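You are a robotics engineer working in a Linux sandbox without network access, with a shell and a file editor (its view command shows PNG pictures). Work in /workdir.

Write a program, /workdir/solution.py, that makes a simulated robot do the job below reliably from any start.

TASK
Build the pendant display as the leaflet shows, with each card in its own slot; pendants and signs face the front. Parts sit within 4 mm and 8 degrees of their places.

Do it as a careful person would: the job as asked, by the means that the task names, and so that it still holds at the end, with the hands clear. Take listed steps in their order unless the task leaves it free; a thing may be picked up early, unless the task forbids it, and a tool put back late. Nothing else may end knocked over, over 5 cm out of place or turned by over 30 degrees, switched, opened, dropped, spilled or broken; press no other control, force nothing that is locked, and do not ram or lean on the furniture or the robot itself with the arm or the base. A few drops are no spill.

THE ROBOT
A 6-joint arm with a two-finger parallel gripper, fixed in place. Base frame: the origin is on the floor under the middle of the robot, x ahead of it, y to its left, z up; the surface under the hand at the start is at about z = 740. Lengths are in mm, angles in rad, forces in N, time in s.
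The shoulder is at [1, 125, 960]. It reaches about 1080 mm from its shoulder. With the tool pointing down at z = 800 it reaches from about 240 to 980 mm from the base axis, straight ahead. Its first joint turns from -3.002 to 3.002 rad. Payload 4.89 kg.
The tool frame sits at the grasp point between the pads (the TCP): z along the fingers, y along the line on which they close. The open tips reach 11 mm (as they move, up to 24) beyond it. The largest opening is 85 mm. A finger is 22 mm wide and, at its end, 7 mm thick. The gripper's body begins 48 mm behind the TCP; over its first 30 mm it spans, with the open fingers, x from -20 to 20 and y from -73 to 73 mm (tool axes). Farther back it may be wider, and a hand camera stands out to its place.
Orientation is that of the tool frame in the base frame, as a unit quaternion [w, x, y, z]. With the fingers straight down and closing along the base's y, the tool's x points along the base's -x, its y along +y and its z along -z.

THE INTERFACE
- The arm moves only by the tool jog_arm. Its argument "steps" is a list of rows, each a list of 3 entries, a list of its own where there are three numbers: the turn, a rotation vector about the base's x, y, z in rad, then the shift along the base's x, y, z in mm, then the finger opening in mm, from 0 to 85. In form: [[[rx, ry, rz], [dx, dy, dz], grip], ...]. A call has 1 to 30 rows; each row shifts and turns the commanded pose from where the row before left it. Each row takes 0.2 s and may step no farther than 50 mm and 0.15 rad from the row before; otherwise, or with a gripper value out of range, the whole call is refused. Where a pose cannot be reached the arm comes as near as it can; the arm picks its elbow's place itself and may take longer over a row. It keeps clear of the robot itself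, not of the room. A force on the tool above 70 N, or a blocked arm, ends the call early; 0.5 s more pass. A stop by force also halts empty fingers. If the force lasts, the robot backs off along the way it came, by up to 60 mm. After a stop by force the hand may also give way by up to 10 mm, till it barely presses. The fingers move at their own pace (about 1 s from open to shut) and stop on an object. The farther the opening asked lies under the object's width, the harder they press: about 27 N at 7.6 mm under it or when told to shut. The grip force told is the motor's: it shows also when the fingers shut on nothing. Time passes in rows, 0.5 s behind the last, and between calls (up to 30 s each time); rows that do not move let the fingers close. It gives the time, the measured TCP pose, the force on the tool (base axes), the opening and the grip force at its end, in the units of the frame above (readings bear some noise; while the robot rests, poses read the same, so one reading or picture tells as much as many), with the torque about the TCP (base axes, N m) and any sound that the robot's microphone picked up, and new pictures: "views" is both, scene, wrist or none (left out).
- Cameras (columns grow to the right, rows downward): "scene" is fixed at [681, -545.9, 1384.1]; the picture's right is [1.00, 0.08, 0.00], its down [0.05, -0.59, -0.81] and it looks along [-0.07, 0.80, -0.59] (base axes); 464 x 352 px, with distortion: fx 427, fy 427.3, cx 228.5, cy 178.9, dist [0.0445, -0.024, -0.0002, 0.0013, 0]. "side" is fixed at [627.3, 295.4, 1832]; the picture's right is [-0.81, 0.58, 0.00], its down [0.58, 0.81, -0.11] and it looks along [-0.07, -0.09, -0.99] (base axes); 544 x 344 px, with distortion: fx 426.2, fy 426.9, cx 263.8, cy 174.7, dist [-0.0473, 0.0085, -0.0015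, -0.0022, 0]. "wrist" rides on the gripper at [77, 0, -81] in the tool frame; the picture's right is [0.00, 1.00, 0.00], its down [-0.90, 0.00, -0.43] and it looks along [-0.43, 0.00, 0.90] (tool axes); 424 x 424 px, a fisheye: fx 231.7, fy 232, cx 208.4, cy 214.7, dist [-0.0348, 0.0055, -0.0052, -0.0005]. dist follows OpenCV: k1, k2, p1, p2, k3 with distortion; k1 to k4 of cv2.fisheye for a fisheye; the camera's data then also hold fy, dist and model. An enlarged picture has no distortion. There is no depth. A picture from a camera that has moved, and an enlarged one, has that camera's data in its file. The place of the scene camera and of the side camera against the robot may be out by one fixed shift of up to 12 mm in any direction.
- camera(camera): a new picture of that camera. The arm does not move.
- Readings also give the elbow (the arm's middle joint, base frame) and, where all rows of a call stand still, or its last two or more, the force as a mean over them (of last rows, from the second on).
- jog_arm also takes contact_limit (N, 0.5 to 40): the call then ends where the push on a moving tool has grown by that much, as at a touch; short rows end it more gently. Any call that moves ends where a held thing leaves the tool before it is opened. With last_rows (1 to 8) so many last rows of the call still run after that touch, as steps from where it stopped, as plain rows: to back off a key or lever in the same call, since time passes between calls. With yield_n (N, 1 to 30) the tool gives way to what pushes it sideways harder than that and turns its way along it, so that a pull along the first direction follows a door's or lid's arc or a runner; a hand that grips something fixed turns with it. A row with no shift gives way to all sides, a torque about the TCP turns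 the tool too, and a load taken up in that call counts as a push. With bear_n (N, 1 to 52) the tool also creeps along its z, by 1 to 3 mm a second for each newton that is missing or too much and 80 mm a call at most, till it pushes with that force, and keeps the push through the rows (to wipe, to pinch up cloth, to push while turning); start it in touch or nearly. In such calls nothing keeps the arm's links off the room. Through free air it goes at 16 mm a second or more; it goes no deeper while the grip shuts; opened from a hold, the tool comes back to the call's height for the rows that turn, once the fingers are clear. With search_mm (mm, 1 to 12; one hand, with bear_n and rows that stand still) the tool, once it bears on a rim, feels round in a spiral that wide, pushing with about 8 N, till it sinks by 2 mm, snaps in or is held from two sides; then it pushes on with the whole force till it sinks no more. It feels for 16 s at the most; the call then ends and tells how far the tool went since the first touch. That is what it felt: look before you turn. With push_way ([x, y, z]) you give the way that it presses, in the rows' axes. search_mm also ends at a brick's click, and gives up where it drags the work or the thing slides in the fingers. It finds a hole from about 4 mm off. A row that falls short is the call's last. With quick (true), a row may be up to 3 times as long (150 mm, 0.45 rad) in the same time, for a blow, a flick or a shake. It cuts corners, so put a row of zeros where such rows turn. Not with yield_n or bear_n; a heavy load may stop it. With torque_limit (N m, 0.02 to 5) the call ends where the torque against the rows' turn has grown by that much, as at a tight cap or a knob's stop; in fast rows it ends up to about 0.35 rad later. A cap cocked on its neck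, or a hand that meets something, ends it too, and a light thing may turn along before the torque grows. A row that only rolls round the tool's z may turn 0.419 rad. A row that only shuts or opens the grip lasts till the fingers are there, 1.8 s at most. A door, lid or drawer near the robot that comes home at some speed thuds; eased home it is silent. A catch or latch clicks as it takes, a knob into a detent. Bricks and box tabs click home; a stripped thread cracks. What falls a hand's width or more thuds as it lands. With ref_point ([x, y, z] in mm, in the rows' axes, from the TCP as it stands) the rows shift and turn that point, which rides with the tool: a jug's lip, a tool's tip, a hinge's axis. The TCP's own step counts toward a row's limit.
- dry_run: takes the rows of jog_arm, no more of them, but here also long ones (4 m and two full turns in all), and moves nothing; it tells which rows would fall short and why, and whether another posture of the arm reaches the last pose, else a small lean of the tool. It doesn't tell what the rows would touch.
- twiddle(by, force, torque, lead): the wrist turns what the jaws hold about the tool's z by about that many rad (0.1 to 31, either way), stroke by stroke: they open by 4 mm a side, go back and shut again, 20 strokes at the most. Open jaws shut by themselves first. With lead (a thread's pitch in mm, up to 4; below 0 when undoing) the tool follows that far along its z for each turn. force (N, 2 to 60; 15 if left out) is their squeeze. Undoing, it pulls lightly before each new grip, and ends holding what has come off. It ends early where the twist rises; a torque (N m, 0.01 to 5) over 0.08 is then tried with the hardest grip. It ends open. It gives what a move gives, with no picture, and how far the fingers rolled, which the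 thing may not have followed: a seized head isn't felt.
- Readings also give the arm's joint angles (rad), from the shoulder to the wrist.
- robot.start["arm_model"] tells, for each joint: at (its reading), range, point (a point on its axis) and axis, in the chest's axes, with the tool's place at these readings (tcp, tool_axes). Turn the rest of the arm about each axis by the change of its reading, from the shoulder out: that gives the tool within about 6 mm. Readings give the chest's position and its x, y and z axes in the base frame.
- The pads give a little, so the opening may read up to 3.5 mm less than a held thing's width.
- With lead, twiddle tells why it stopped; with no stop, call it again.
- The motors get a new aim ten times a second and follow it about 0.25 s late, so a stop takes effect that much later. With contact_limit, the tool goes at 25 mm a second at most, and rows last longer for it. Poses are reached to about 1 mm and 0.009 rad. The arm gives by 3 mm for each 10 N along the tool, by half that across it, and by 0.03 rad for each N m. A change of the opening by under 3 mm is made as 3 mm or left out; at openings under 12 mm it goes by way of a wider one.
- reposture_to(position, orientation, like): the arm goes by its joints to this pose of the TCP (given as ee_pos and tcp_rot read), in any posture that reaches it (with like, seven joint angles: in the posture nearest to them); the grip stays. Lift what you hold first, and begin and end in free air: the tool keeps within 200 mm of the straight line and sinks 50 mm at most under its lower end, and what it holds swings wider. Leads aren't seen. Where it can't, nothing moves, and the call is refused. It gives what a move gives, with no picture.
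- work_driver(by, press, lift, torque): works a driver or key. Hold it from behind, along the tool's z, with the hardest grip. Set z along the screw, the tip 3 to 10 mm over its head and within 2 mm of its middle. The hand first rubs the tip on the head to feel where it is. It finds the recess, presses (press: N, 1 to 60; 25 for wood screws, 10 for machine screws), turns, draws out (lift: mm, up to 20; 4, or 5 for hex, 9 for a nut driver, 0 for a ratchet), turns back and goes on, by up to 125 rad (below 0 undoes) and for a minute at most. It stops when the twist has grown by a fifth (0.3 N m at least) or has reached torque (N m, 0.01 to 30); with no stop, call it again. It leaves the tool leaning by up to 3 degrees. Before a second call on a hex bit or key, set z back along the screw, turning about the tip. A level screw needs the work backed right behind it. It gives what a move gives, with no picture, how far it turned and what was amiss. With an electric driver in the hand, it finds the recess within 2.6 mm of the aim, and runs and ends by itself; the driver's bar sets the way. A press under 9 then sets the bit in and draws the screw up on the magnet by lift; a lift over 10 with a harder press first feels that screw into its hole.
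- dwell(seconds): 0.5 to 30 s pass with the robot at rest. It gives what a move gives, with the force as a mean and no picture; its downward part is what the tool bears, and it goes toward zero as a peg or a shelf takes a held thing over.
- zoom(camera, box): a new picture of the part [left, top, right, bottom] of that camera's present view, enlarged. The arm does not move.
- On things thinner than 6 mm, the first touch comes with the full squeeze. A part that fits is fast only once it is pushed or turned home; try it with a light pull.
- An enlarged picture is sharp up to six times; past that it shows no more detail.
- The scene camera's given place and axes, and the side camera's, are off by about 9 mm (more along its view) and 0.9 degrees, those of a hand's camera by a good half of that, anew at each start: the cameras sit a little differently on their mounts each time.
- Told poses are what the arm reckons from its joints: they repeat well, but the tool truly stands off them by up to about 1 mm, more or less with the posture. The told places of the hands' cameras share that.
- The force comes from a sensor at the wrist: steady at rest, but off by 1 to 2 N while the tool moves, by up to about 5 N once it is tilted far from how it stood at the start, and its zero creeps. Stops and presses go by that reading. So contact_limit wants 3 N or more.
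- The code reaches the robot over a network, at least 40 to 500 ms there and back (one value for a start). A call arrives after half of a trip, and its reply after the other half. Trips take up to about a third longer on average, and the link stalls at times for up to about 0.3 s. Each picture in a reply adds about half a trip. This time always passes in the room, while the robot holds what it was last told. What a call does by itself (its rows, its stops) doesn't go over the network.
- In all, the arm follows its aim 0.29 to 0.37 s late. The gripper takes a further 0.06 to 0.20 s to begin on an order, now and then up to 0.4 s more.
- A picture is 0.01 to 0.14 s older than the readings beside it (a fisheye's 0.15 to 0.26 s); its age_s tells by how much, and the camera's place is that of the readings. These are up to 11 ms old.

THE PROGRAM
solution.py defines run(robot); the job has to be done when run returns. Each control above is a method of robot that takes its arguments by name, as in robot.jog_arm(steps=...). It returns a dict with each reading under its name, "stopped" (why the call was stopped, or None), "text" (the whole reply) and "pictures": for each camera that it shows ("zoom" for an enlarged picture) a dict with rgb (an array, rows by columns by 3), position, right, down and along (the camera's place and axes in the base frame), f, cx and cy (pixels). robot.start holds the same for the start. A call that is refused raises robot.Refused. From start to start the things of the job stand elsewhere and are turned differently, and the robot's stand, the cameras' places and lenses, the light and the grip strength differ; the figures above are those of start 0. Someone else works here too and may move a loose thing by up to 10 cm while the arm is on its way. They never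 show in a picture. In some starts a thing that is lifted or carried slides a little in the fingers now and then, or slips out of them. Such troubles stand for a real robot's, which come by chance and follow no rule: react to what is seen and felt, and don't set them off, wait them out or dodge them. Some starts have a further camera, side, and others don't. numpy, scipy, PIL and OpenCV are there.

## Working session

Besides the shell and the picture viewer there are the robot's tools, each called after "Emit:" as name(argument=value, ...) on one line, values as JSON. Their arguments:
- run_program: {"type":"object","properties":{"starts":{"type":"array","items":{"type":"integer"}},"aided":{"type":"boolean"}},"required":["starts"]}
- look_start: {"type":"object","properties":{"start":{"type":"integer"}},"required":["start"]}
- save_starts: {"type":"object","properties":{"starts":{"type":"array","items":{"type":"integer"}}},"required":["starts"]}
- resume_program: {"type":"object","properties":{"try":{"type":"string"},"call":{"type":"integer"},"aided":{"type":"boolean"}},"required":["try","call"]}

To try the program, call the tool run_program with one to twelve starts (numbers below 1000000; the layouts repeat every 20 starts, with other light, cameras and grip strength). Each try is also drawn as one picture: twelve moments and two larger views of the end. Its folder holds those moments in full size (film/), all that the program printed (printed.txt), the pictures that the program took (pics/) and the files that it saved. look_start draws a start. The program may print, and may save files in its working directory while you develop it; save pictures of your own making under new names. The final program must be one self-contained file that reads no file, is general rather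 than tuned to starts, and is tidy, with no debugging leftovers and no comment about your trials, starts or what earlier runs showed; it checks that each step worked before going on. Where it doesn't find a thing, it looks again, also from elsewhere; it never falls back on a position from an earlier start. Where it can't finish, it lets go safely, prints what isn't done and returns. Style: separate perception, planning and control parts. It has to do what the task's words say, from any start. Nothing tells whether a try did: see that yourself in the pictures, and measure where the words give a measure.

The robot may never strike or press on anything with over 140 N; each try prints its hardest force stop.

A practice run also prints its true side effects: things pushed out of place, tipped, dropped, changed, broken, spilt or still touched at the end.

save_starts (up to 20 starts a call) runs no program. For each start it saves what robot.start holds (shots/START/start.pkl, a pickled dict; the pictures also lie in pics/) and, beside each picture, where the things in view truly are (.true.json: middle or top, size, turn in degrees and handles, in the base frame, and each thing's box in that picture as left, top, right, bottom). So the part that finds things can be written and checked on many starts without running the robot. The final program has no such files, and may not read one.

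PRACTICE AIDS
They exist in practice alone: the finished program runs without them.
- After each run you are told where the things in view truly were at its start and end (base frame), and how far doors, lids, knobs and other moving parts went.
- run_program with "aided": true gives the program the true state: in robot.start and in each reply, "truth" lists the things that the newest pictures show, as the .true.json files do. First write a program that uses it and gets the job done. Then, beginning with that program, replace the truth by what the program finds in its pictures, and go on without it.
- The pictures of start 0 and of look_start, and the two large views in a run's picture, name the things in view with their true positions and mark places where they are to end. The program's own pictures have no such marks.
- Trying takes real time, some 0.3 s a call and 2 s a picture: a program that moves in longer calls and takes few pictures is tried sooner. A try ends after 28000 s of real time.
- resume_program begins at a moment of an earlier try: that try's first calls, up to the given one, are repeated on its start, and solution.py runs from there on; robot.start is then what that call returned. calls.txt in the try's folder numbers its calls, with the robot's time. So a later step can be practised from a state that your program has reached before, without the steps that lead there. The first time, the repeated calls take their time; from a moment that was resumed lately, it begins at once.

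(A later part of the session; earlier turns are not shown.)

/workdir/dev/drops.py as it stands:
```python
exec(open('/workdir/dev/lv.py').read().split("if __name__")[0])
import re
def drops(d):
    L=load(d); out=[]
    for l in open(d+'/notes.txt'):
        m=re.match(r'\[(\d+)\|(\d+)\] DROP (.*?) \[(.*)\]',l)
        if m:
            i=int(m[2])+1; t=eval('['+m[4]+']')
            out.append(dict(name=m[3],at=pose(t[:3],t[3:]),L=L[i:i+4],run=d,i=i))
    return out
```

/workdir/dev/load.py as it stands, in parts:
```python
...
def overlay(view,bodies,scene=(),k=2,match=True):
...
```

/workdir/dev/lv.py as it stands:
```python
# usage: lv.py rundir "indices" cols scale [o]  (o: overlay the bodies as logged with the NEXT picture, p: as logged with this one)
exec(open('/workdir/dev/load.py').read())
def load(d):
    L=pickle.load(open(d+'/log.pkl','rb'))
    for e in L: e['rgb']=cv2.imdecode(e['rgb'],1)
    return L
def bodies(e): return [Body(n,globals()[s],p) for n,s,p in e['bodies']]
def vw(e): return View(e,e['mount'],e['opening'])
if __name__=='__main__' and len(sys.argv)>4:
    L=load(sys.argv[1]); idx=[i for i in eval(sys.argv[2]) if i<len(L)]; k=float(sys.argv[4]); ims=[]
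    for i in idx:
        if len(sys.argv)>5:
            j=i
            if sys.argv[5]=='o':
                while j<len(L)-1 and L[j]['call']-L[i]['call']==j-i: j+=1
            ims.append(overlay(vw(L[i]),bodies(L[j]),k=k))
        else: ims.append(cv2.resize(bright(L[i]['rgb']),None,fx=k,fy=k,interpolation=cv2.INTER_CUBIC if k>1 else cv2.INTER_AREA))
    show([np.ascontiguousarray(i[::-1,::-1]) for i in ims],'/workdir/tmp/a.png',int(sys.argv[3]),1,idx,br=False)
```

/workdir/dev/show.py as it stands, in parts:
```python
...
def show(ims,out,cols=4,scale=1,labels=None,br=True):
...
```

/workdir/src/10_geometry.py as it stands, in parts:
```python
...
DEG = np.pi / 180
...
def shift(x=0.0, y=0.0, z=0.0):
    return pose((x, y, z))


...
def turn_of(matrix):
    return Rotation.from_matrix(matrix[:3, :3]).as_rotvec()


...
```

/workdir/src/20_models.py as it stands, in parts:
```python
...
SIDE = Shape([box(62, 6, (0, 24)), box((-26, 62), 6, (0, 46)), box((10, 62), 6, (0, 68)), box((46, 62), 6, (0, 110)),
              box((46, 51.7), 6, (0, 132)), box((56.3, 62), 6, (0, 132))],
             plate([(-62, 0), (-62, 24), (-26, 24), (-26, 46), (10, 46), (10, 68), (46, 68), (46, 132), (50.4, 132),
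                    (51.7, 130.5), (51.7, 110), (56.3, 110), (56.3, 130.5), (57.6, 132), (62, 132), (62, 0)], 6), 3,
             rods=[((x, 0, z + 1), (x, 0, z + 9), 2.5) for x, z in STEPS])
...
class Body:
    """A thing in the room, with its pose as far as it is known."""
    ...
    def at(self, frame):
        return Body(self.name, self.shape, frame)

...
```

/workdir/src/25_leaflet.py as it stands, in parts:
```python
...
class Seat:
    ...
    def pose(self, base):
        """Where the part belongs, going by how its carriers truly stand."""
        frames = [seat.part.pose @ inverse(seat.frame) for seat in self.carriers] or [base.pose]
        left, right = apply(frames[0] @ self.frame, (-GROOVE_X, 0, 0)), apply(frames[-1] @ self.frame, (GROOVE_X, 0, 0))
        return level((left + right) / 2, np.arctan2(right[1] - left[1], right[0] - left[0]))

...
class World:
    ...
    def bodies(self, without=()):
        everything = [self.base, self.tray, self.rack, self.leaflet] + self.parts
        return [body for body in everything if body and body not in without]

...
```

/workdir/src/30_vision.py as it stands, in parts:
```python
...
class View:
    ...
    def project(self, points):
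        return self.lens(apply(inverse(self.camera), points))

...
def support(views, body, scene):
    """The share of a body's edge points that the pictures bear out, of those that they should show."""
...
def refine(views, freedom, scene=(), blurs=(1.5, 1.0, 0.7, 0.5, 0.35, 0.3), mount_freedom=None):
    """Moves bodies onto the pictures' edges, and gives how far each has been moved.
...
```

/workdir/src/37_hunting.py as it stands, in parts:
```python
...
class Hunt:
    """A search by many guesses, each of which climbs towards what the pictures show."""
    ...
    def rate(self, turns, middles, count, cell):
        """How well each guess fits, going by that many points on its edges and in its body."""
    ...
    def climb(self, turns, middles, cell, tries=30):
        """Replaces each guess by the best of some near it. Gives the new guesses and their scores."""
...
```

View /workdir/tmp/a.png

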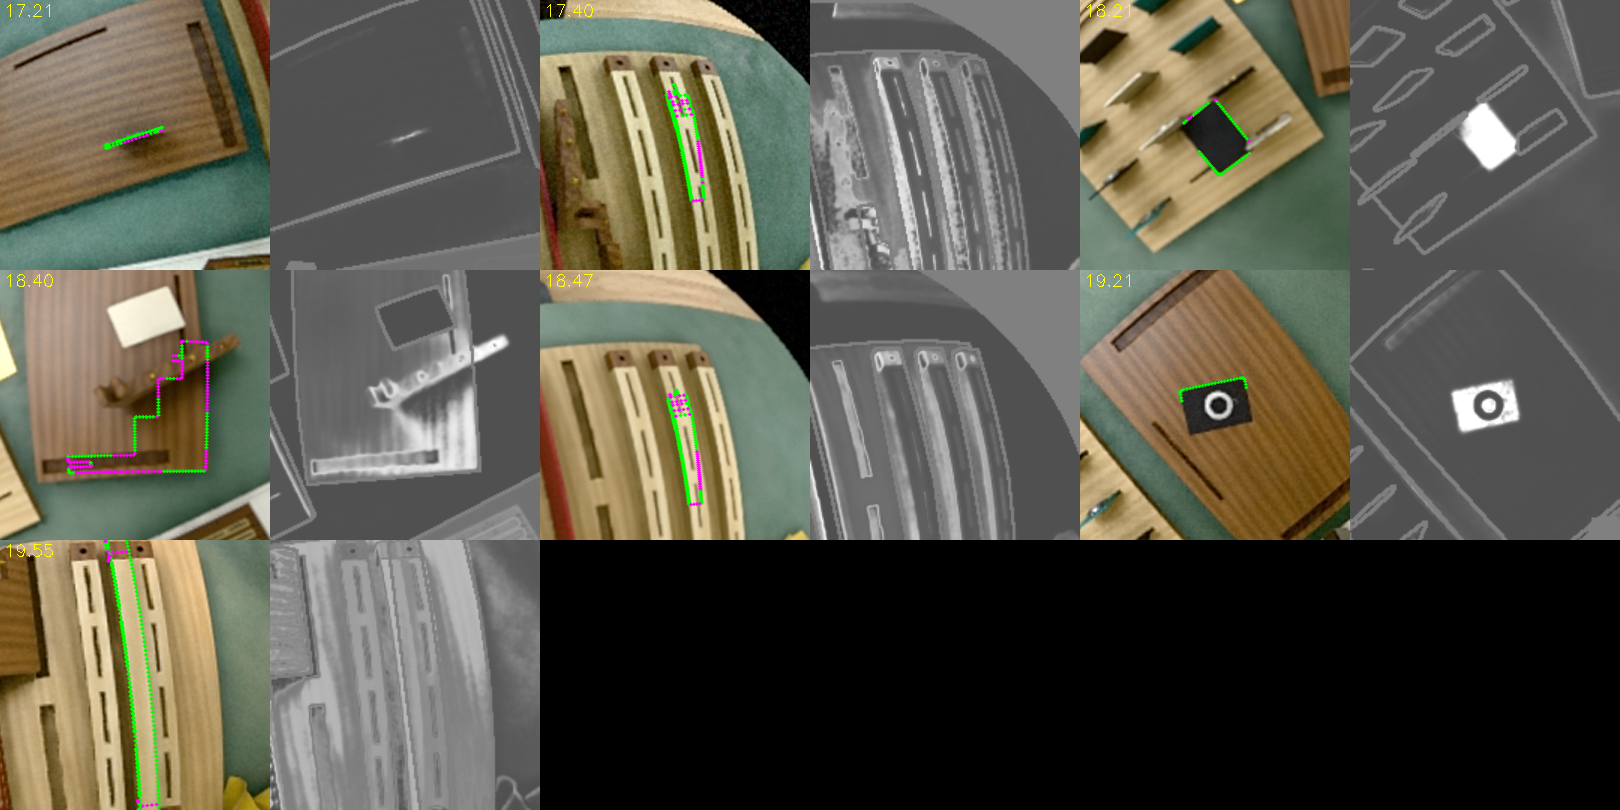

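```bash
cd /workdir; cat > tmp/t24.py <<'E'
exec(open('/workdir/dev/drops.py').read())
ims=[];lab=[]
for k,i in ((17,40),(17,47),(18,40),(18,47)):
    D=[d for d in drops(f'runs/012_start{k}') if d['i']==i][0]
    views=[vw(e) for e in D['L']]; scene=bodies(D['L'][0]); table=scene[0].pose[2,3]
    part=Body('side',SIDE,D['at']); H=Hunt(views,part,scene,table,50)
    T=[t for e in D['L'] for t in e['truth'] or [] if 'side' in t['name']]; t=min(T,key=lambda t:np.linalg.norm((t['centre']-part.middle)[:2]))
    R=Rotation.from_euler('ZYX',[[(t['yaw']+90)*DEG,a*t['tilt']*DEG,b*t['tilt']*DEG] for a,b in((0,0),(1,0),(-1,0),(0,1),(0,-1))]).as_matrix(); M=np.tile(t['centre'],(5,1)).astype(float)
    out=[]
    for cell in (8,4,2,1):
        for _ in range(3): R,M,s=H.climb(R,M,min(cell,2))
        out.append(H.rate(R,M,48,cell).max())
    j=s.argmax(); g=part.at(pose(M[j],turn_of(R[j]))@shift(*-SIDE.middle)); refine(views,{g:(2,2,2,.05,.05,.05)},scene)
    print(k,i,t['tilt'],np.round(out,2),support(views,g,scene),(t['centre']-g.middle).round(),(g.middle-part.middle).round())
    for v in views:
        c=np.clip(v.project(g.middle).astype(int),90,334); sl=lambda im,k:im[int(k*(c[1]-90)):int(k*(c[1]-90))+int(180*k),int(k*(c[0]-90)):int(k*(c[0]-90))+int(180*k)]
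        ims.append(sl(overlay(v,[g],scene,k=1.5),1.5)); lab.append(f'{k}.{i}')
show(ims,'tmp/a.png',4,1,lab,br=False)
E
python3 tmp/t24.py
```

```text
17 40 0 [0.55 0.6  0.63 0.6 ] 0.7056087 [-1.  1.  1.] [-76.  -4. -68.]
17 47 4 [0.56 0.59 0.59 0.56] 0.72253203 [-1.  0.  1.] [-12.  17. -66.]
18 40 0 [0.65 0.72 0.74 0.72] 0.64955044 [ 0.  1. -0.] [-46.  16. -69.]
18 47 90 [1.21 1.2  1.12 1.02] 0.75066996 [ 0. -1.  0.] [133.  45. -92.]
```

View /workdir/tmp/a.png

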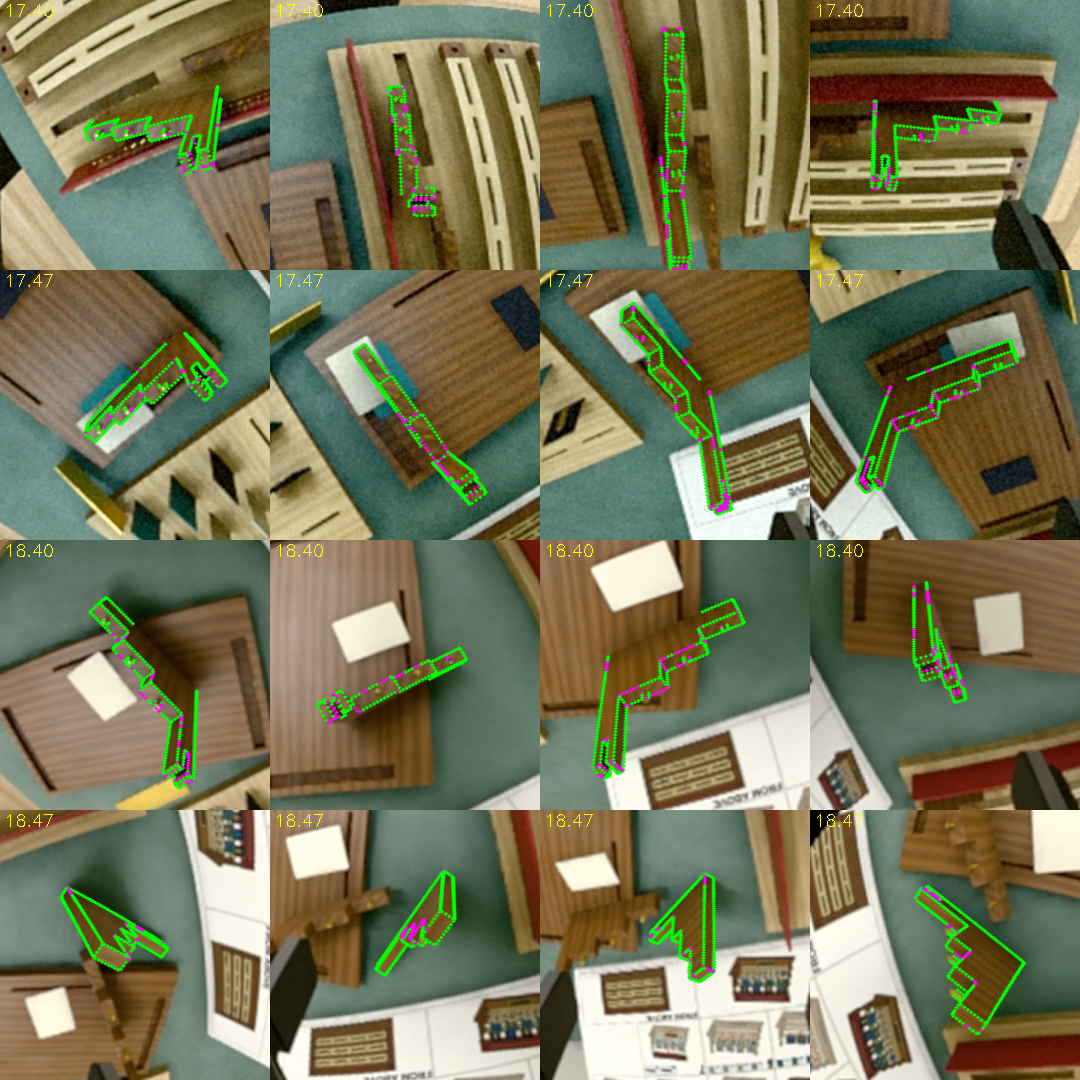

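```bash
cd /workdir; ls; ls src dev tmp runs | head -120; wc -l src/*.py; cat dev/build.sh
```

```text
__pycache__
dev
pics
runs
shots
solution.py
src
start0
tmp
dev:
build.sh
collect.py
drops.py
geo.py
hooks.py
load.py
lv.py
show.py
truth.py
x1.py
x2.py
x3.py
x_lib.py

runs:
002_start0
003_start12
004_start12
005_start0
005_start1
006_start10
006_start13
006_start15
006_start2
006_start3
006_start8
007_start1
008_start4
009_start4
010_start3
010_start4
010_start5
010_start6
010_start7
010_start9
011_start11
011_start12
011_start4
011_start7
012_start17
012_start18
012_start19

src:
10_geometry.py
20_models.py
25_leaflet.py
30_vision.py
35_finding.py
37_hunting.py
40_planning.py
45_grasps.py
50_control.py
60_job.py

tmp:
a.png
b.png
c.png
cal.pkl
cal3.pkl
lst.py
mont.py
t1.py
t10.py
t11.py
t12.py
t13.py
t14.py
t15.py
t2.py
t20.py
t21.py
t22.py
t23.py
t24.py
t3.py
t4.py
t5.py
t6.py
t7.py
t8.py
t9.py
  128 src/10_geometry.py
  163 src/20_models.py
   74 src/25_leaflet.py
  234 src/30_vision.py
  241 src/35_finding.py
  138 src/37_hunting.py
  127 src/40_planning.py
   64 src/45_grasps.py
  105 src/50_control.py
  285 src/60_job.py
 1559 total
#!/bin/bash
# usage: build.sh [extra dev files...]
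cd /workdir; cat src/*.py "$@" > solution.py; python3 -m py_compile solution.py && wc -l solution.py
```

```bash
cd /workdir; cat src/00*.py src/10_geometry.py src/20_models.py src/25_leaflet.py
```

```text
"""Builds the pendant display as its leaflet shows.

The hand camera is calibrated on the display's base, and models of the parts are fitted to the edges in
its pictures. Each part is located just before it is gripped, measured again in the hand together with its
seat, lowered under a force limit and checked once it has been let go.

Parts: geometry, models, perception, planning, control, and the job that ties them together.
"""

import functools
import itertools

import cv2
import numpy as np
from scipy.optimize import least_squares, linear_sum_assignment
from scipy.spatial.transform import Rotation

# ======================================================================
# Geometry (mm, rad; poses are 4 x 4 matrices)
# ======================================================================

DEG = np.pi / 180
UP = np.array([0.0, 0.0, 1.0])
CORNERS = np.array(list(itertools.product((-1.0, 1.0), repeat=3)))


def pose(position=(0, 0, 0), turn=(0, 0, 0)):
    """The pose with this position and this rotation vector."""
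    result = np.eye(4)
    result[:3, :3] = cv2.Rodrigues(np.array(turn, float))[0]
    result[:3, 3] = position
    return result


def shift(x=0.0, y=0.0, z=0.0):
    return pose((x, y, z))


def spin(x=0.0, y=0.0, z=0.0):
    return pose(turn=(x, y, z))


def turn_of(matrix):
    return Rotation.from_matrix(matrix[:3, :3]).as_rotvec()


def twist(frame):
    """Position and rotation vector of a pose, as six numbers."""
    return np.r_[frame[:3, 3], turn_of(frame)]


def inverse(frame):
    return np.linalg.inv(frame)


def apply(frame, points):
    return np.asarray(points, float) @ frame[:3, :3].T + frame[:3, 3]


def unit(vectors):
    return vectors / (np.linalg.norm(vectors, axis=-1, keepdims=True) + 1e-12)


def wrap(angle):
    return (angle + np.pi) % (2 * np.pi) - np.pi


def heading(frame):
    """The direction of a pose's x axis, seen from above."""
    return np.arctan2(frame[1, 0], frame[0, 0])


def level(position, direction):
    return pose(position, (0, 0, direction))


def step_between(a, b):
    """Shift and turn, in the room's axes, that lead from one pose to another."""
    return np.r_[b[:3, 3] - a[:3, 3], turn_of(b[:3, :3] @ a[:3, :3].T)]


def stepped(frame, step):
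    result = spin(*step[3:]) @ frame
    result[:3, 3] = frame[:3, 3] + step[:3]
    return result


def box(x, y, z):
    """A box as the map from the cube [-1, 1]^3; each side is a range, or a number for plus and minus that."""
    low, high = np.array([(-r, r) if np.isscalar(r) else sorted(r) for r in (x, y, z)], float).T
    return shift(*(low + high) / 2) @ np.diag(np.r_[(high - low) / 2, 1])


def bar(a, b, width, radius):
    """A box round the line between two points of the y-z plane."""
    way = np.subtract(b, a)
    return pose((0, *a), (np.arctan2(way[1], way[0]), 0, 0)) @ box(width, (0, np.hypot(*way)), radius)


def corners_of(boxes):
    return np.einsum("nij,kj->nki", boxes[:, :3, :3], CORNERS) + boxes[:, None, :3, 3]


def rays_hit(origin, ends, boxes, skin=0.2):
    """Which straight lines from origin to ends pass through one of the boxes, deeper than its skin."""
    back = np.linalg.inv(boxes)
    limits = 1 - skin / np.linalg.norm(boxes[:, :3, :3], axis=1)
    start = back[:, :3, :3] @ origin + back[:, :3, 3]
    way = np.einsum("nij,pj->pni", back[:, :3, :3], ends - origin) + 1e-12
    first, second = (-limits - start) / way, (limits - start) / way
    enter, leave = np.minimum(first, second).max(2), np.maximum(first, second).min(2)
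    return ((enter < leave) & (leave > 0) & (enter < 1)).any(1)


def clearance(first, second, enough=40.0):
    """The least gap between two sets of boxes by separating axes, up to enough; below zero they overlap."""
    spans = [np.abs(boxes[:, :3, :3]).sum(2) for boxes in (first, second)]
    apart = np.abs(first[:, None, :3, 3] - second[None, :, :3, 3]) - spans[0][:, None] - spans[1][None]
    i, j = np.nonzero(apart.max(2) < enough)
    if not len(i):
        return enough
    a, b = first[i, :3, :3].transpose(0, 2, 1), second[j, :3, :3].transpose(0, 2, 1)
    crossed = np.cross(unit(a)[:, :, None], unit(b)[:, None]).reshape(-1, 9, 3)
    axes = unit(np.concatenate([a, b, crossed + 1e-7], 1))
    gaps = np.abs(np.einsum("nki,ni->nk", axes, first[i, :3, 3] - second[j, :3, 3]))
    gaps -= np.abs(axes @ np.concatenate([a, b], 1).transpose(0, 2, 1)).sum(2)
    return min(gaps.max(1).min(), enough)


# ======================================================================
# Models. A part's origin is the middle of its underside, x runs along
# its long side, y towards its back and z up.
# ======================================================================

def loop(corners):
    corners = [np.array(c, float) for c in corners]
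    return list(zip(corners, corners[1:] + corners[:1]))


def rim(x, y, z, at=(0, 0)):
    """The outline of a level rectangle with these half sizes."""
    return loop([(at[0] + a * x, at[1] + b * y, z) for a, b in ((-1, -1), (1, -1), (1, 1), (-1, 1))])


def ring(radius, z, at):
    return loop([(at[0] + radius * np.cos(a), at[1] + radius * np.sin(a), z) for a in np.arange(10) * np.pi / 5])


def plate(outline, half):
    """The edges of an upright plate with this outline in x and z."""
    faces = [edge for y in (-half, half) for edge in loop([(x, y, z) for x, z in outline])]
    return faces + [((x, -half, z), (x, half, z)) for x, z in outline]


def rounded_plate(x, half, height, radius):
    """The edges of an upright rectangular plate with rounded corners."""
    cut = 0.3 * radius
    right = [(x - radius, 0), (x - cut, cut), (x, radius), (x, height - radius), (x - cut, height - cut),
             (x - radius, height)]
    outline = right + [(-a, b) for a, b in reversed(right)]
    return plate(outline, half)[:24] + [((a, -half, b), (a, half, b)) for a, b in outline[1::3]]


class Shape:
    """A part's solid boxes, and the points along its edges that pictures are searched for.

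    rods are round bars, seen by their flanks; sunk edges lie in a recess of the top.
    """

    def __init__(self, boxes, edges, spacing, rods=(), sunk=()):
        self.boxes = np.array(boxes)
        self.corners = corners_of(self.boxes).reshape(-1, 3)
        self.low, self.high = self.corners.min(0), self.corners.max(0)
        self.middle = (self.low + self.high) / 2
        lines = [(a, b, 0.0, 0.0) for a, b in edges]
        lines += [(a, b, side * radius, 0.0) for a, b, radius in rods for side in (-1, 1)]
        lines += [(a, b, 0.0, BOARD - a[2]) for a, b in sunk]
        rows = []
        for a, b, radius, depth in lines:
            a, b = np.array(a, float), np.array(b, float)
            length = np.linalg.norm(b - a)
            count = max(round(length / spacing), min(round(length / 1.2), 3), 1)
            rows += [np.r_[a + (b - a) * (i + 0.5) / count, (b - a) / length, radius, depth] for i in range(count)]
        rows = np.array(rows).reshape(-1, 8)
        self.points, self.tangents, self.radii, self.depths = rows[:, :3], rows[:, 3:6], rows[:, 6], rows[:, 7]


TABLE_HEIGHT = 740.0                                    # roughly; it is measured at each start
BOARD = 18.0                                            # thickness of base, tray, rack and rails
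GROOVE, NAME_SLOT, SOCKET = 10.0, 10.0, 14.0             # depths: for the sides, the nameplate, the cards
GROOVE_X, GROOVE_Y, NAME_SLOT_Y = 130.0, 15.0, -68.0
STEPS = ((-46.0, 24.0), (-10.0, 46.0), (26.0, 68.0))    # a side's pegs: place along it, height of the step
PEG = 12.5
FORK_X, FORK_FLOOR, FORK_TOP = 54.0, 110.0, 132.0
SLOT_X = (-90.0, -30.0, 30.0, 90.0)
RACK_SLOTS = [(x, y) for y in (-62.0, -10.0, 42.0, 94.0) for x in (-72.0, 0.0, 72.0)]

BASE = Shape([box(145, 85, (0, BOARD))], rim(145, 85, BOARD) + rim(145, 85, 0), 5,
             sunk=[e for x in (-GROOVE_X, GROOVE_X) for e in rim(6.3, 62.3, BOARD - 1.3, (x, GROOVE_Y))]
             + rim(50.5, 1.8, BOARD - 1.3, (0, NAME_SLOT_Y)))
SIDE = Shape([box(62, 6, (0, 24)), box((-26, 62), 6, (0, 46)), box((10, 62), 6, (0, 68)), box((46, 62), 6, (0, 110)),
              box((46, 51.7), 6, (0, 132)), box((56.3, 62), 6, (0, 132))],
             plate([(-62, 0), (-62, 24), (-26, 24), (-26, 46), (10, 46), (10, 68), (46, 68), (46, 132), (50.4, 132),
                    (51.7, 130.5), (51.7, 110), (56.3, 110), (56.3, 130.5), (57.6, 132), (62, 132), (62, 0)], 6), 3,
             rods=[((x, 0, z + 1), (x, 0, z + 9), 2.5) for x, z in STEPS])
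RAIL = Shape([box(140, 12, (0, BOARD))],
             plate([(-140, 0), (-140, BOARD), (140, BOARD), (140, 0)], 12)
             + [e for x in (-120, 120) for e in loop([(x, -12, 0), (x, -12, BOARD), (x, 12, BOARD), (x, 12, 0)])]
             + [e for x in (-GROOVE_X, GROOVE_X) for e in ring(3.2, BOARD, (x, 0))], 4,
             sunk=[e for x in SLOT_X for e in rim(22.3, 1.4, BOARD - 1.6, (x, 0))])
HEADER = Shape([box(142, 2, (0, 58))], rounded_plate(142, 2, 58, 3), 4)
NAMEPLATE = Shape([box(50, 1.5, (0, 32))], plate([(-50, 0), (-50, 32), (50, 32), (50, 0)], 1.5), 2.5)
CARD = Shape([box(22, 1, (0, 62))], rounded_plate(22, 1, 62, 2.5), 3)
TRAY = Shape([box(155, 122, (0, BOARD))], rim(155, 122, BOARD) + rim(155, 122, 0), 6)
RACK = Shape([box(110, 132, (0, BOARD))], rim(110, 132, BOARD) + rim(110, 132, 0), 5,
             sunk=[e for slot in RACK_SLOTS for e in rim(22.3, 1.4, BOARD - 1.6, slot)])
LEAFLET = Shape([box(213, (0, 60), (0, 304))], loop([(-213, 0, 0), (213, 0, 0), (213, 0, 304), (-213, 0, 304)]), 8)
LEAFLET_LEAN = spin(x=-31 * DEG)
CARD_LEAN = pose((0, 0.3, 0), (0.06, 0, 0))              # its pendant pulls a card forward in its slot

CAMERA_IN_TOOL = pose((77, 0, -82), (0, -25.4 * DEG, 0)) @ spin(z=np.pi / 2)
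POINTING_DOWN = spin(y=np.pi)


def fingertip(opening):
    """How far the fingertips reach beyond the tool's origin."""
    return np.sqrt(57.5 ** 2 - (opening / 2 - 5.5) ** 2) - 33.2


def finger_boxes(opening):
    """Both fingers with their linkages, in the tool's frame."""
    half, tip = opening / 2, fingertip(opening)
    crank = 0.8 * (1 - opening / 85) - 0.12
    pivot, knuckle = (half + 7.7, tip - 44.5), (half + 27, tip - 50.5)
    elbow = (33 + 32 * np.cos(crank), -84 + 32 * np.sin(crank))
    finger = np.array([box(11, (half, half + 7), (tip - 38, tip)),
                       box(11, (half + 6, half + 12), (tip - 38, tip - 11)),
                       bar((half + 7, tip - 42), (half + 29, tip - 49), 11, 5.5),
                       bar(np.add(knuckle, (-2, 3)), np.add(elbow, (2, -3)), 13, 6.5),
                       bar(np.add(pivot, (0, 5)), (13, -78), 19.5, 6.5),
                       bar(elbow, (30, -84), 13, 8)])
    return np.concatenate([finger, spin(z=np.pi) @ finger])


def hand_boxes(opening):
    """The whole hand with its camera, in the tool's frame."""
    return np.concatenate([finger_boxes(opening), [box(20, 32, (-78, -48)), box(40, 44, (-150, -76)),
                                                   box((30, 104), 18, (-125, -72)), box((-66, -30), 30, (-150, -88)),
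                                                   box(48, 48, (-300, -140))]])


class Body:
    """A thing in the room, with its pose as far as it is known."""

    def __init__(self, name, shape, frame):
        self.name, self.shape, self.pose = name, shape, frame

    @property
    def boxes(self):
        return self.pose @ self.shape.boxes

    @property
    def corners(self):
        return apply(self.pose, self.shape.corners)

    @property
    def middle(self):
        return apply(self.pose, self.shape.middle)

    def at(self, frame):
        return Body(self.name, self.shape, frame)

    def distance_to(self, frame):
        """How far the corner that is farthest from its place in that pose would have to go."""
        return np.linalg.norm(self.corners - apply(frame, self.shape.corners), axis=1).max()


def joined(bodies):
    """Bodies that move as one, in the frame of the first."""
    shape = Shape([inverse(bodies[0].pose) @ boxes for boxes in boxes_of(bodies)], (), 1)
    frames = [inverse(bodies[0].pose) @ body.pose for body in bodies]
    shape.points = np.concatenate([apply(frame, b.shape.points) for frame, b in zip(frames, bodies)])
    shape.tangents = np.concatenate([b.shape.tangents @ frame[:3, :3].T for frame, b in zip(frames, bodies)])
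    shape.radii = np.concatenate([body.shape.radii for body in bodies])
    shape.depths = np.concatenate([body.shape.depths for body in bodies])
    return Body(bodies[0].name, shape, bodies[0].pose)


def boxes_of(bodies):
    return np.concatenate([body.boxes for body in bodies])


# ======================================================================
# The leaflet: which part goes where, in the order of its steps
# ======================================================================

CARD_ROWS = (("top", "black", ("ring", "diamond", "round", "bar")),
             ("middle", "teal", ("bar", "ring", "diamond", "round")),
             ("bottom", "white", ("round", "bar", "ring", "diamond")))


class Seat:
    """A part's place in the display: its pose on the base, the seats that carry it, and how deep it engages.

    Where the hand has no room to set it upright, the part goes in leaning forward and only part of the way.
    """

    def __init__(self, name, kind, frame, depth, carriers=(), lean=0.0):
        self.name, self.kind, self.frame, self.carriers = name, kind, frame, carriers
        self.depth = min(depth, 5.5) if lean else depth
        self.short = shift(z=depth - self.depth + 2) @ spin(x=lean) @ shift(z=-2)
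        self.part = None

    def pose(self, base):
        """Where the part belongs, going by how its carriers truly stand."""
        frames = [seat.part.pose @ inverse(seat.frame) for seat in self.carriers] or [base.pose]
        left, right = apply(frames[0] @ self.frame, (-GROOVE_X, 0, 0)), apply(frames[-1] @ self.frame, (GROOVE_X, 0, 0))
        return level((left + right) / 2, np.arctan2(right[1] - left[1], right[0] - left[0]))

    def handover(self, base):
        """Where the hand lets go of the part."""
        return self.pose(base) @ self.short


def leaflet_seats():
    foot = BOARD - GROOVE
    sides = [Seat(name + " side", "side", level((x, GROOVE_Y, foot), np.pi / 2), GROOVE)
             for name, x in (("left", -GROOVE_X), ("right", GROOVE_X))]
    rails = {name: Seat(name + " rail", "rail", shift(0, GROOVE_Y + y, foot + z), PEG, sides)
             for name, (y, z) in zip(("bottom", "middle", "top"), STEPS)}
    cards = [Seat(f"{colour} {pendant} card", f"{colour} {pendant} card", rails[row].frame @ shift(x, 0, BOARD - SOCKET),
                  SOCKET, [rails[row]])
             for row, colour, pendants in CARD_ROWS for x, pendant in zip(SLOT_X, pendants)]
    signs = [Seat("nameplate", "nameplate", shift(0, NAME_SLOT_Y, BOARD - NAME_SLOT), NAME_SLOT, lean=9 * DEG),
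             Seat("header", "header", shift(0, GROOVE_Y + FORK_X, foot + FORK_FLOOR), FORK_TOP - FORK_FLOOR, sides)]
    return sides + list(rails.values()) + cards + signs


class World:
    """What stands where, as last seen."""

    def __init__(self):
        self.table = TABLE_HEIGHT
        self.base = self.tray = self.rack = self.leaflet = None
        self.parts = []
        self.seats = leaflet_seats()

    @property
    def built(self):
        return [seat.part for seat in self.seats if seat.part]

    @property
    def loose(self):
        return [part for part in self.parts if part not in self.built]

    def bodies(self, without=()):
        everything = [self.base, self.tray, self.rack, self.leaflet] + self.parts
        return [body for body in everything if body and body not in without]

    def slab(self, height):
        """Everything up to that height above the table, as one box."""
        return box(3000, 3000, (self.table - 100, self.table + height))[None]

    def obstacles(self, without=(), floor=0.0):
        return np.concatenate([self.slab(floor)] + [body.boxes for body in self.bodies(without)])cat: 'src/00*.py': No such file or directory
```

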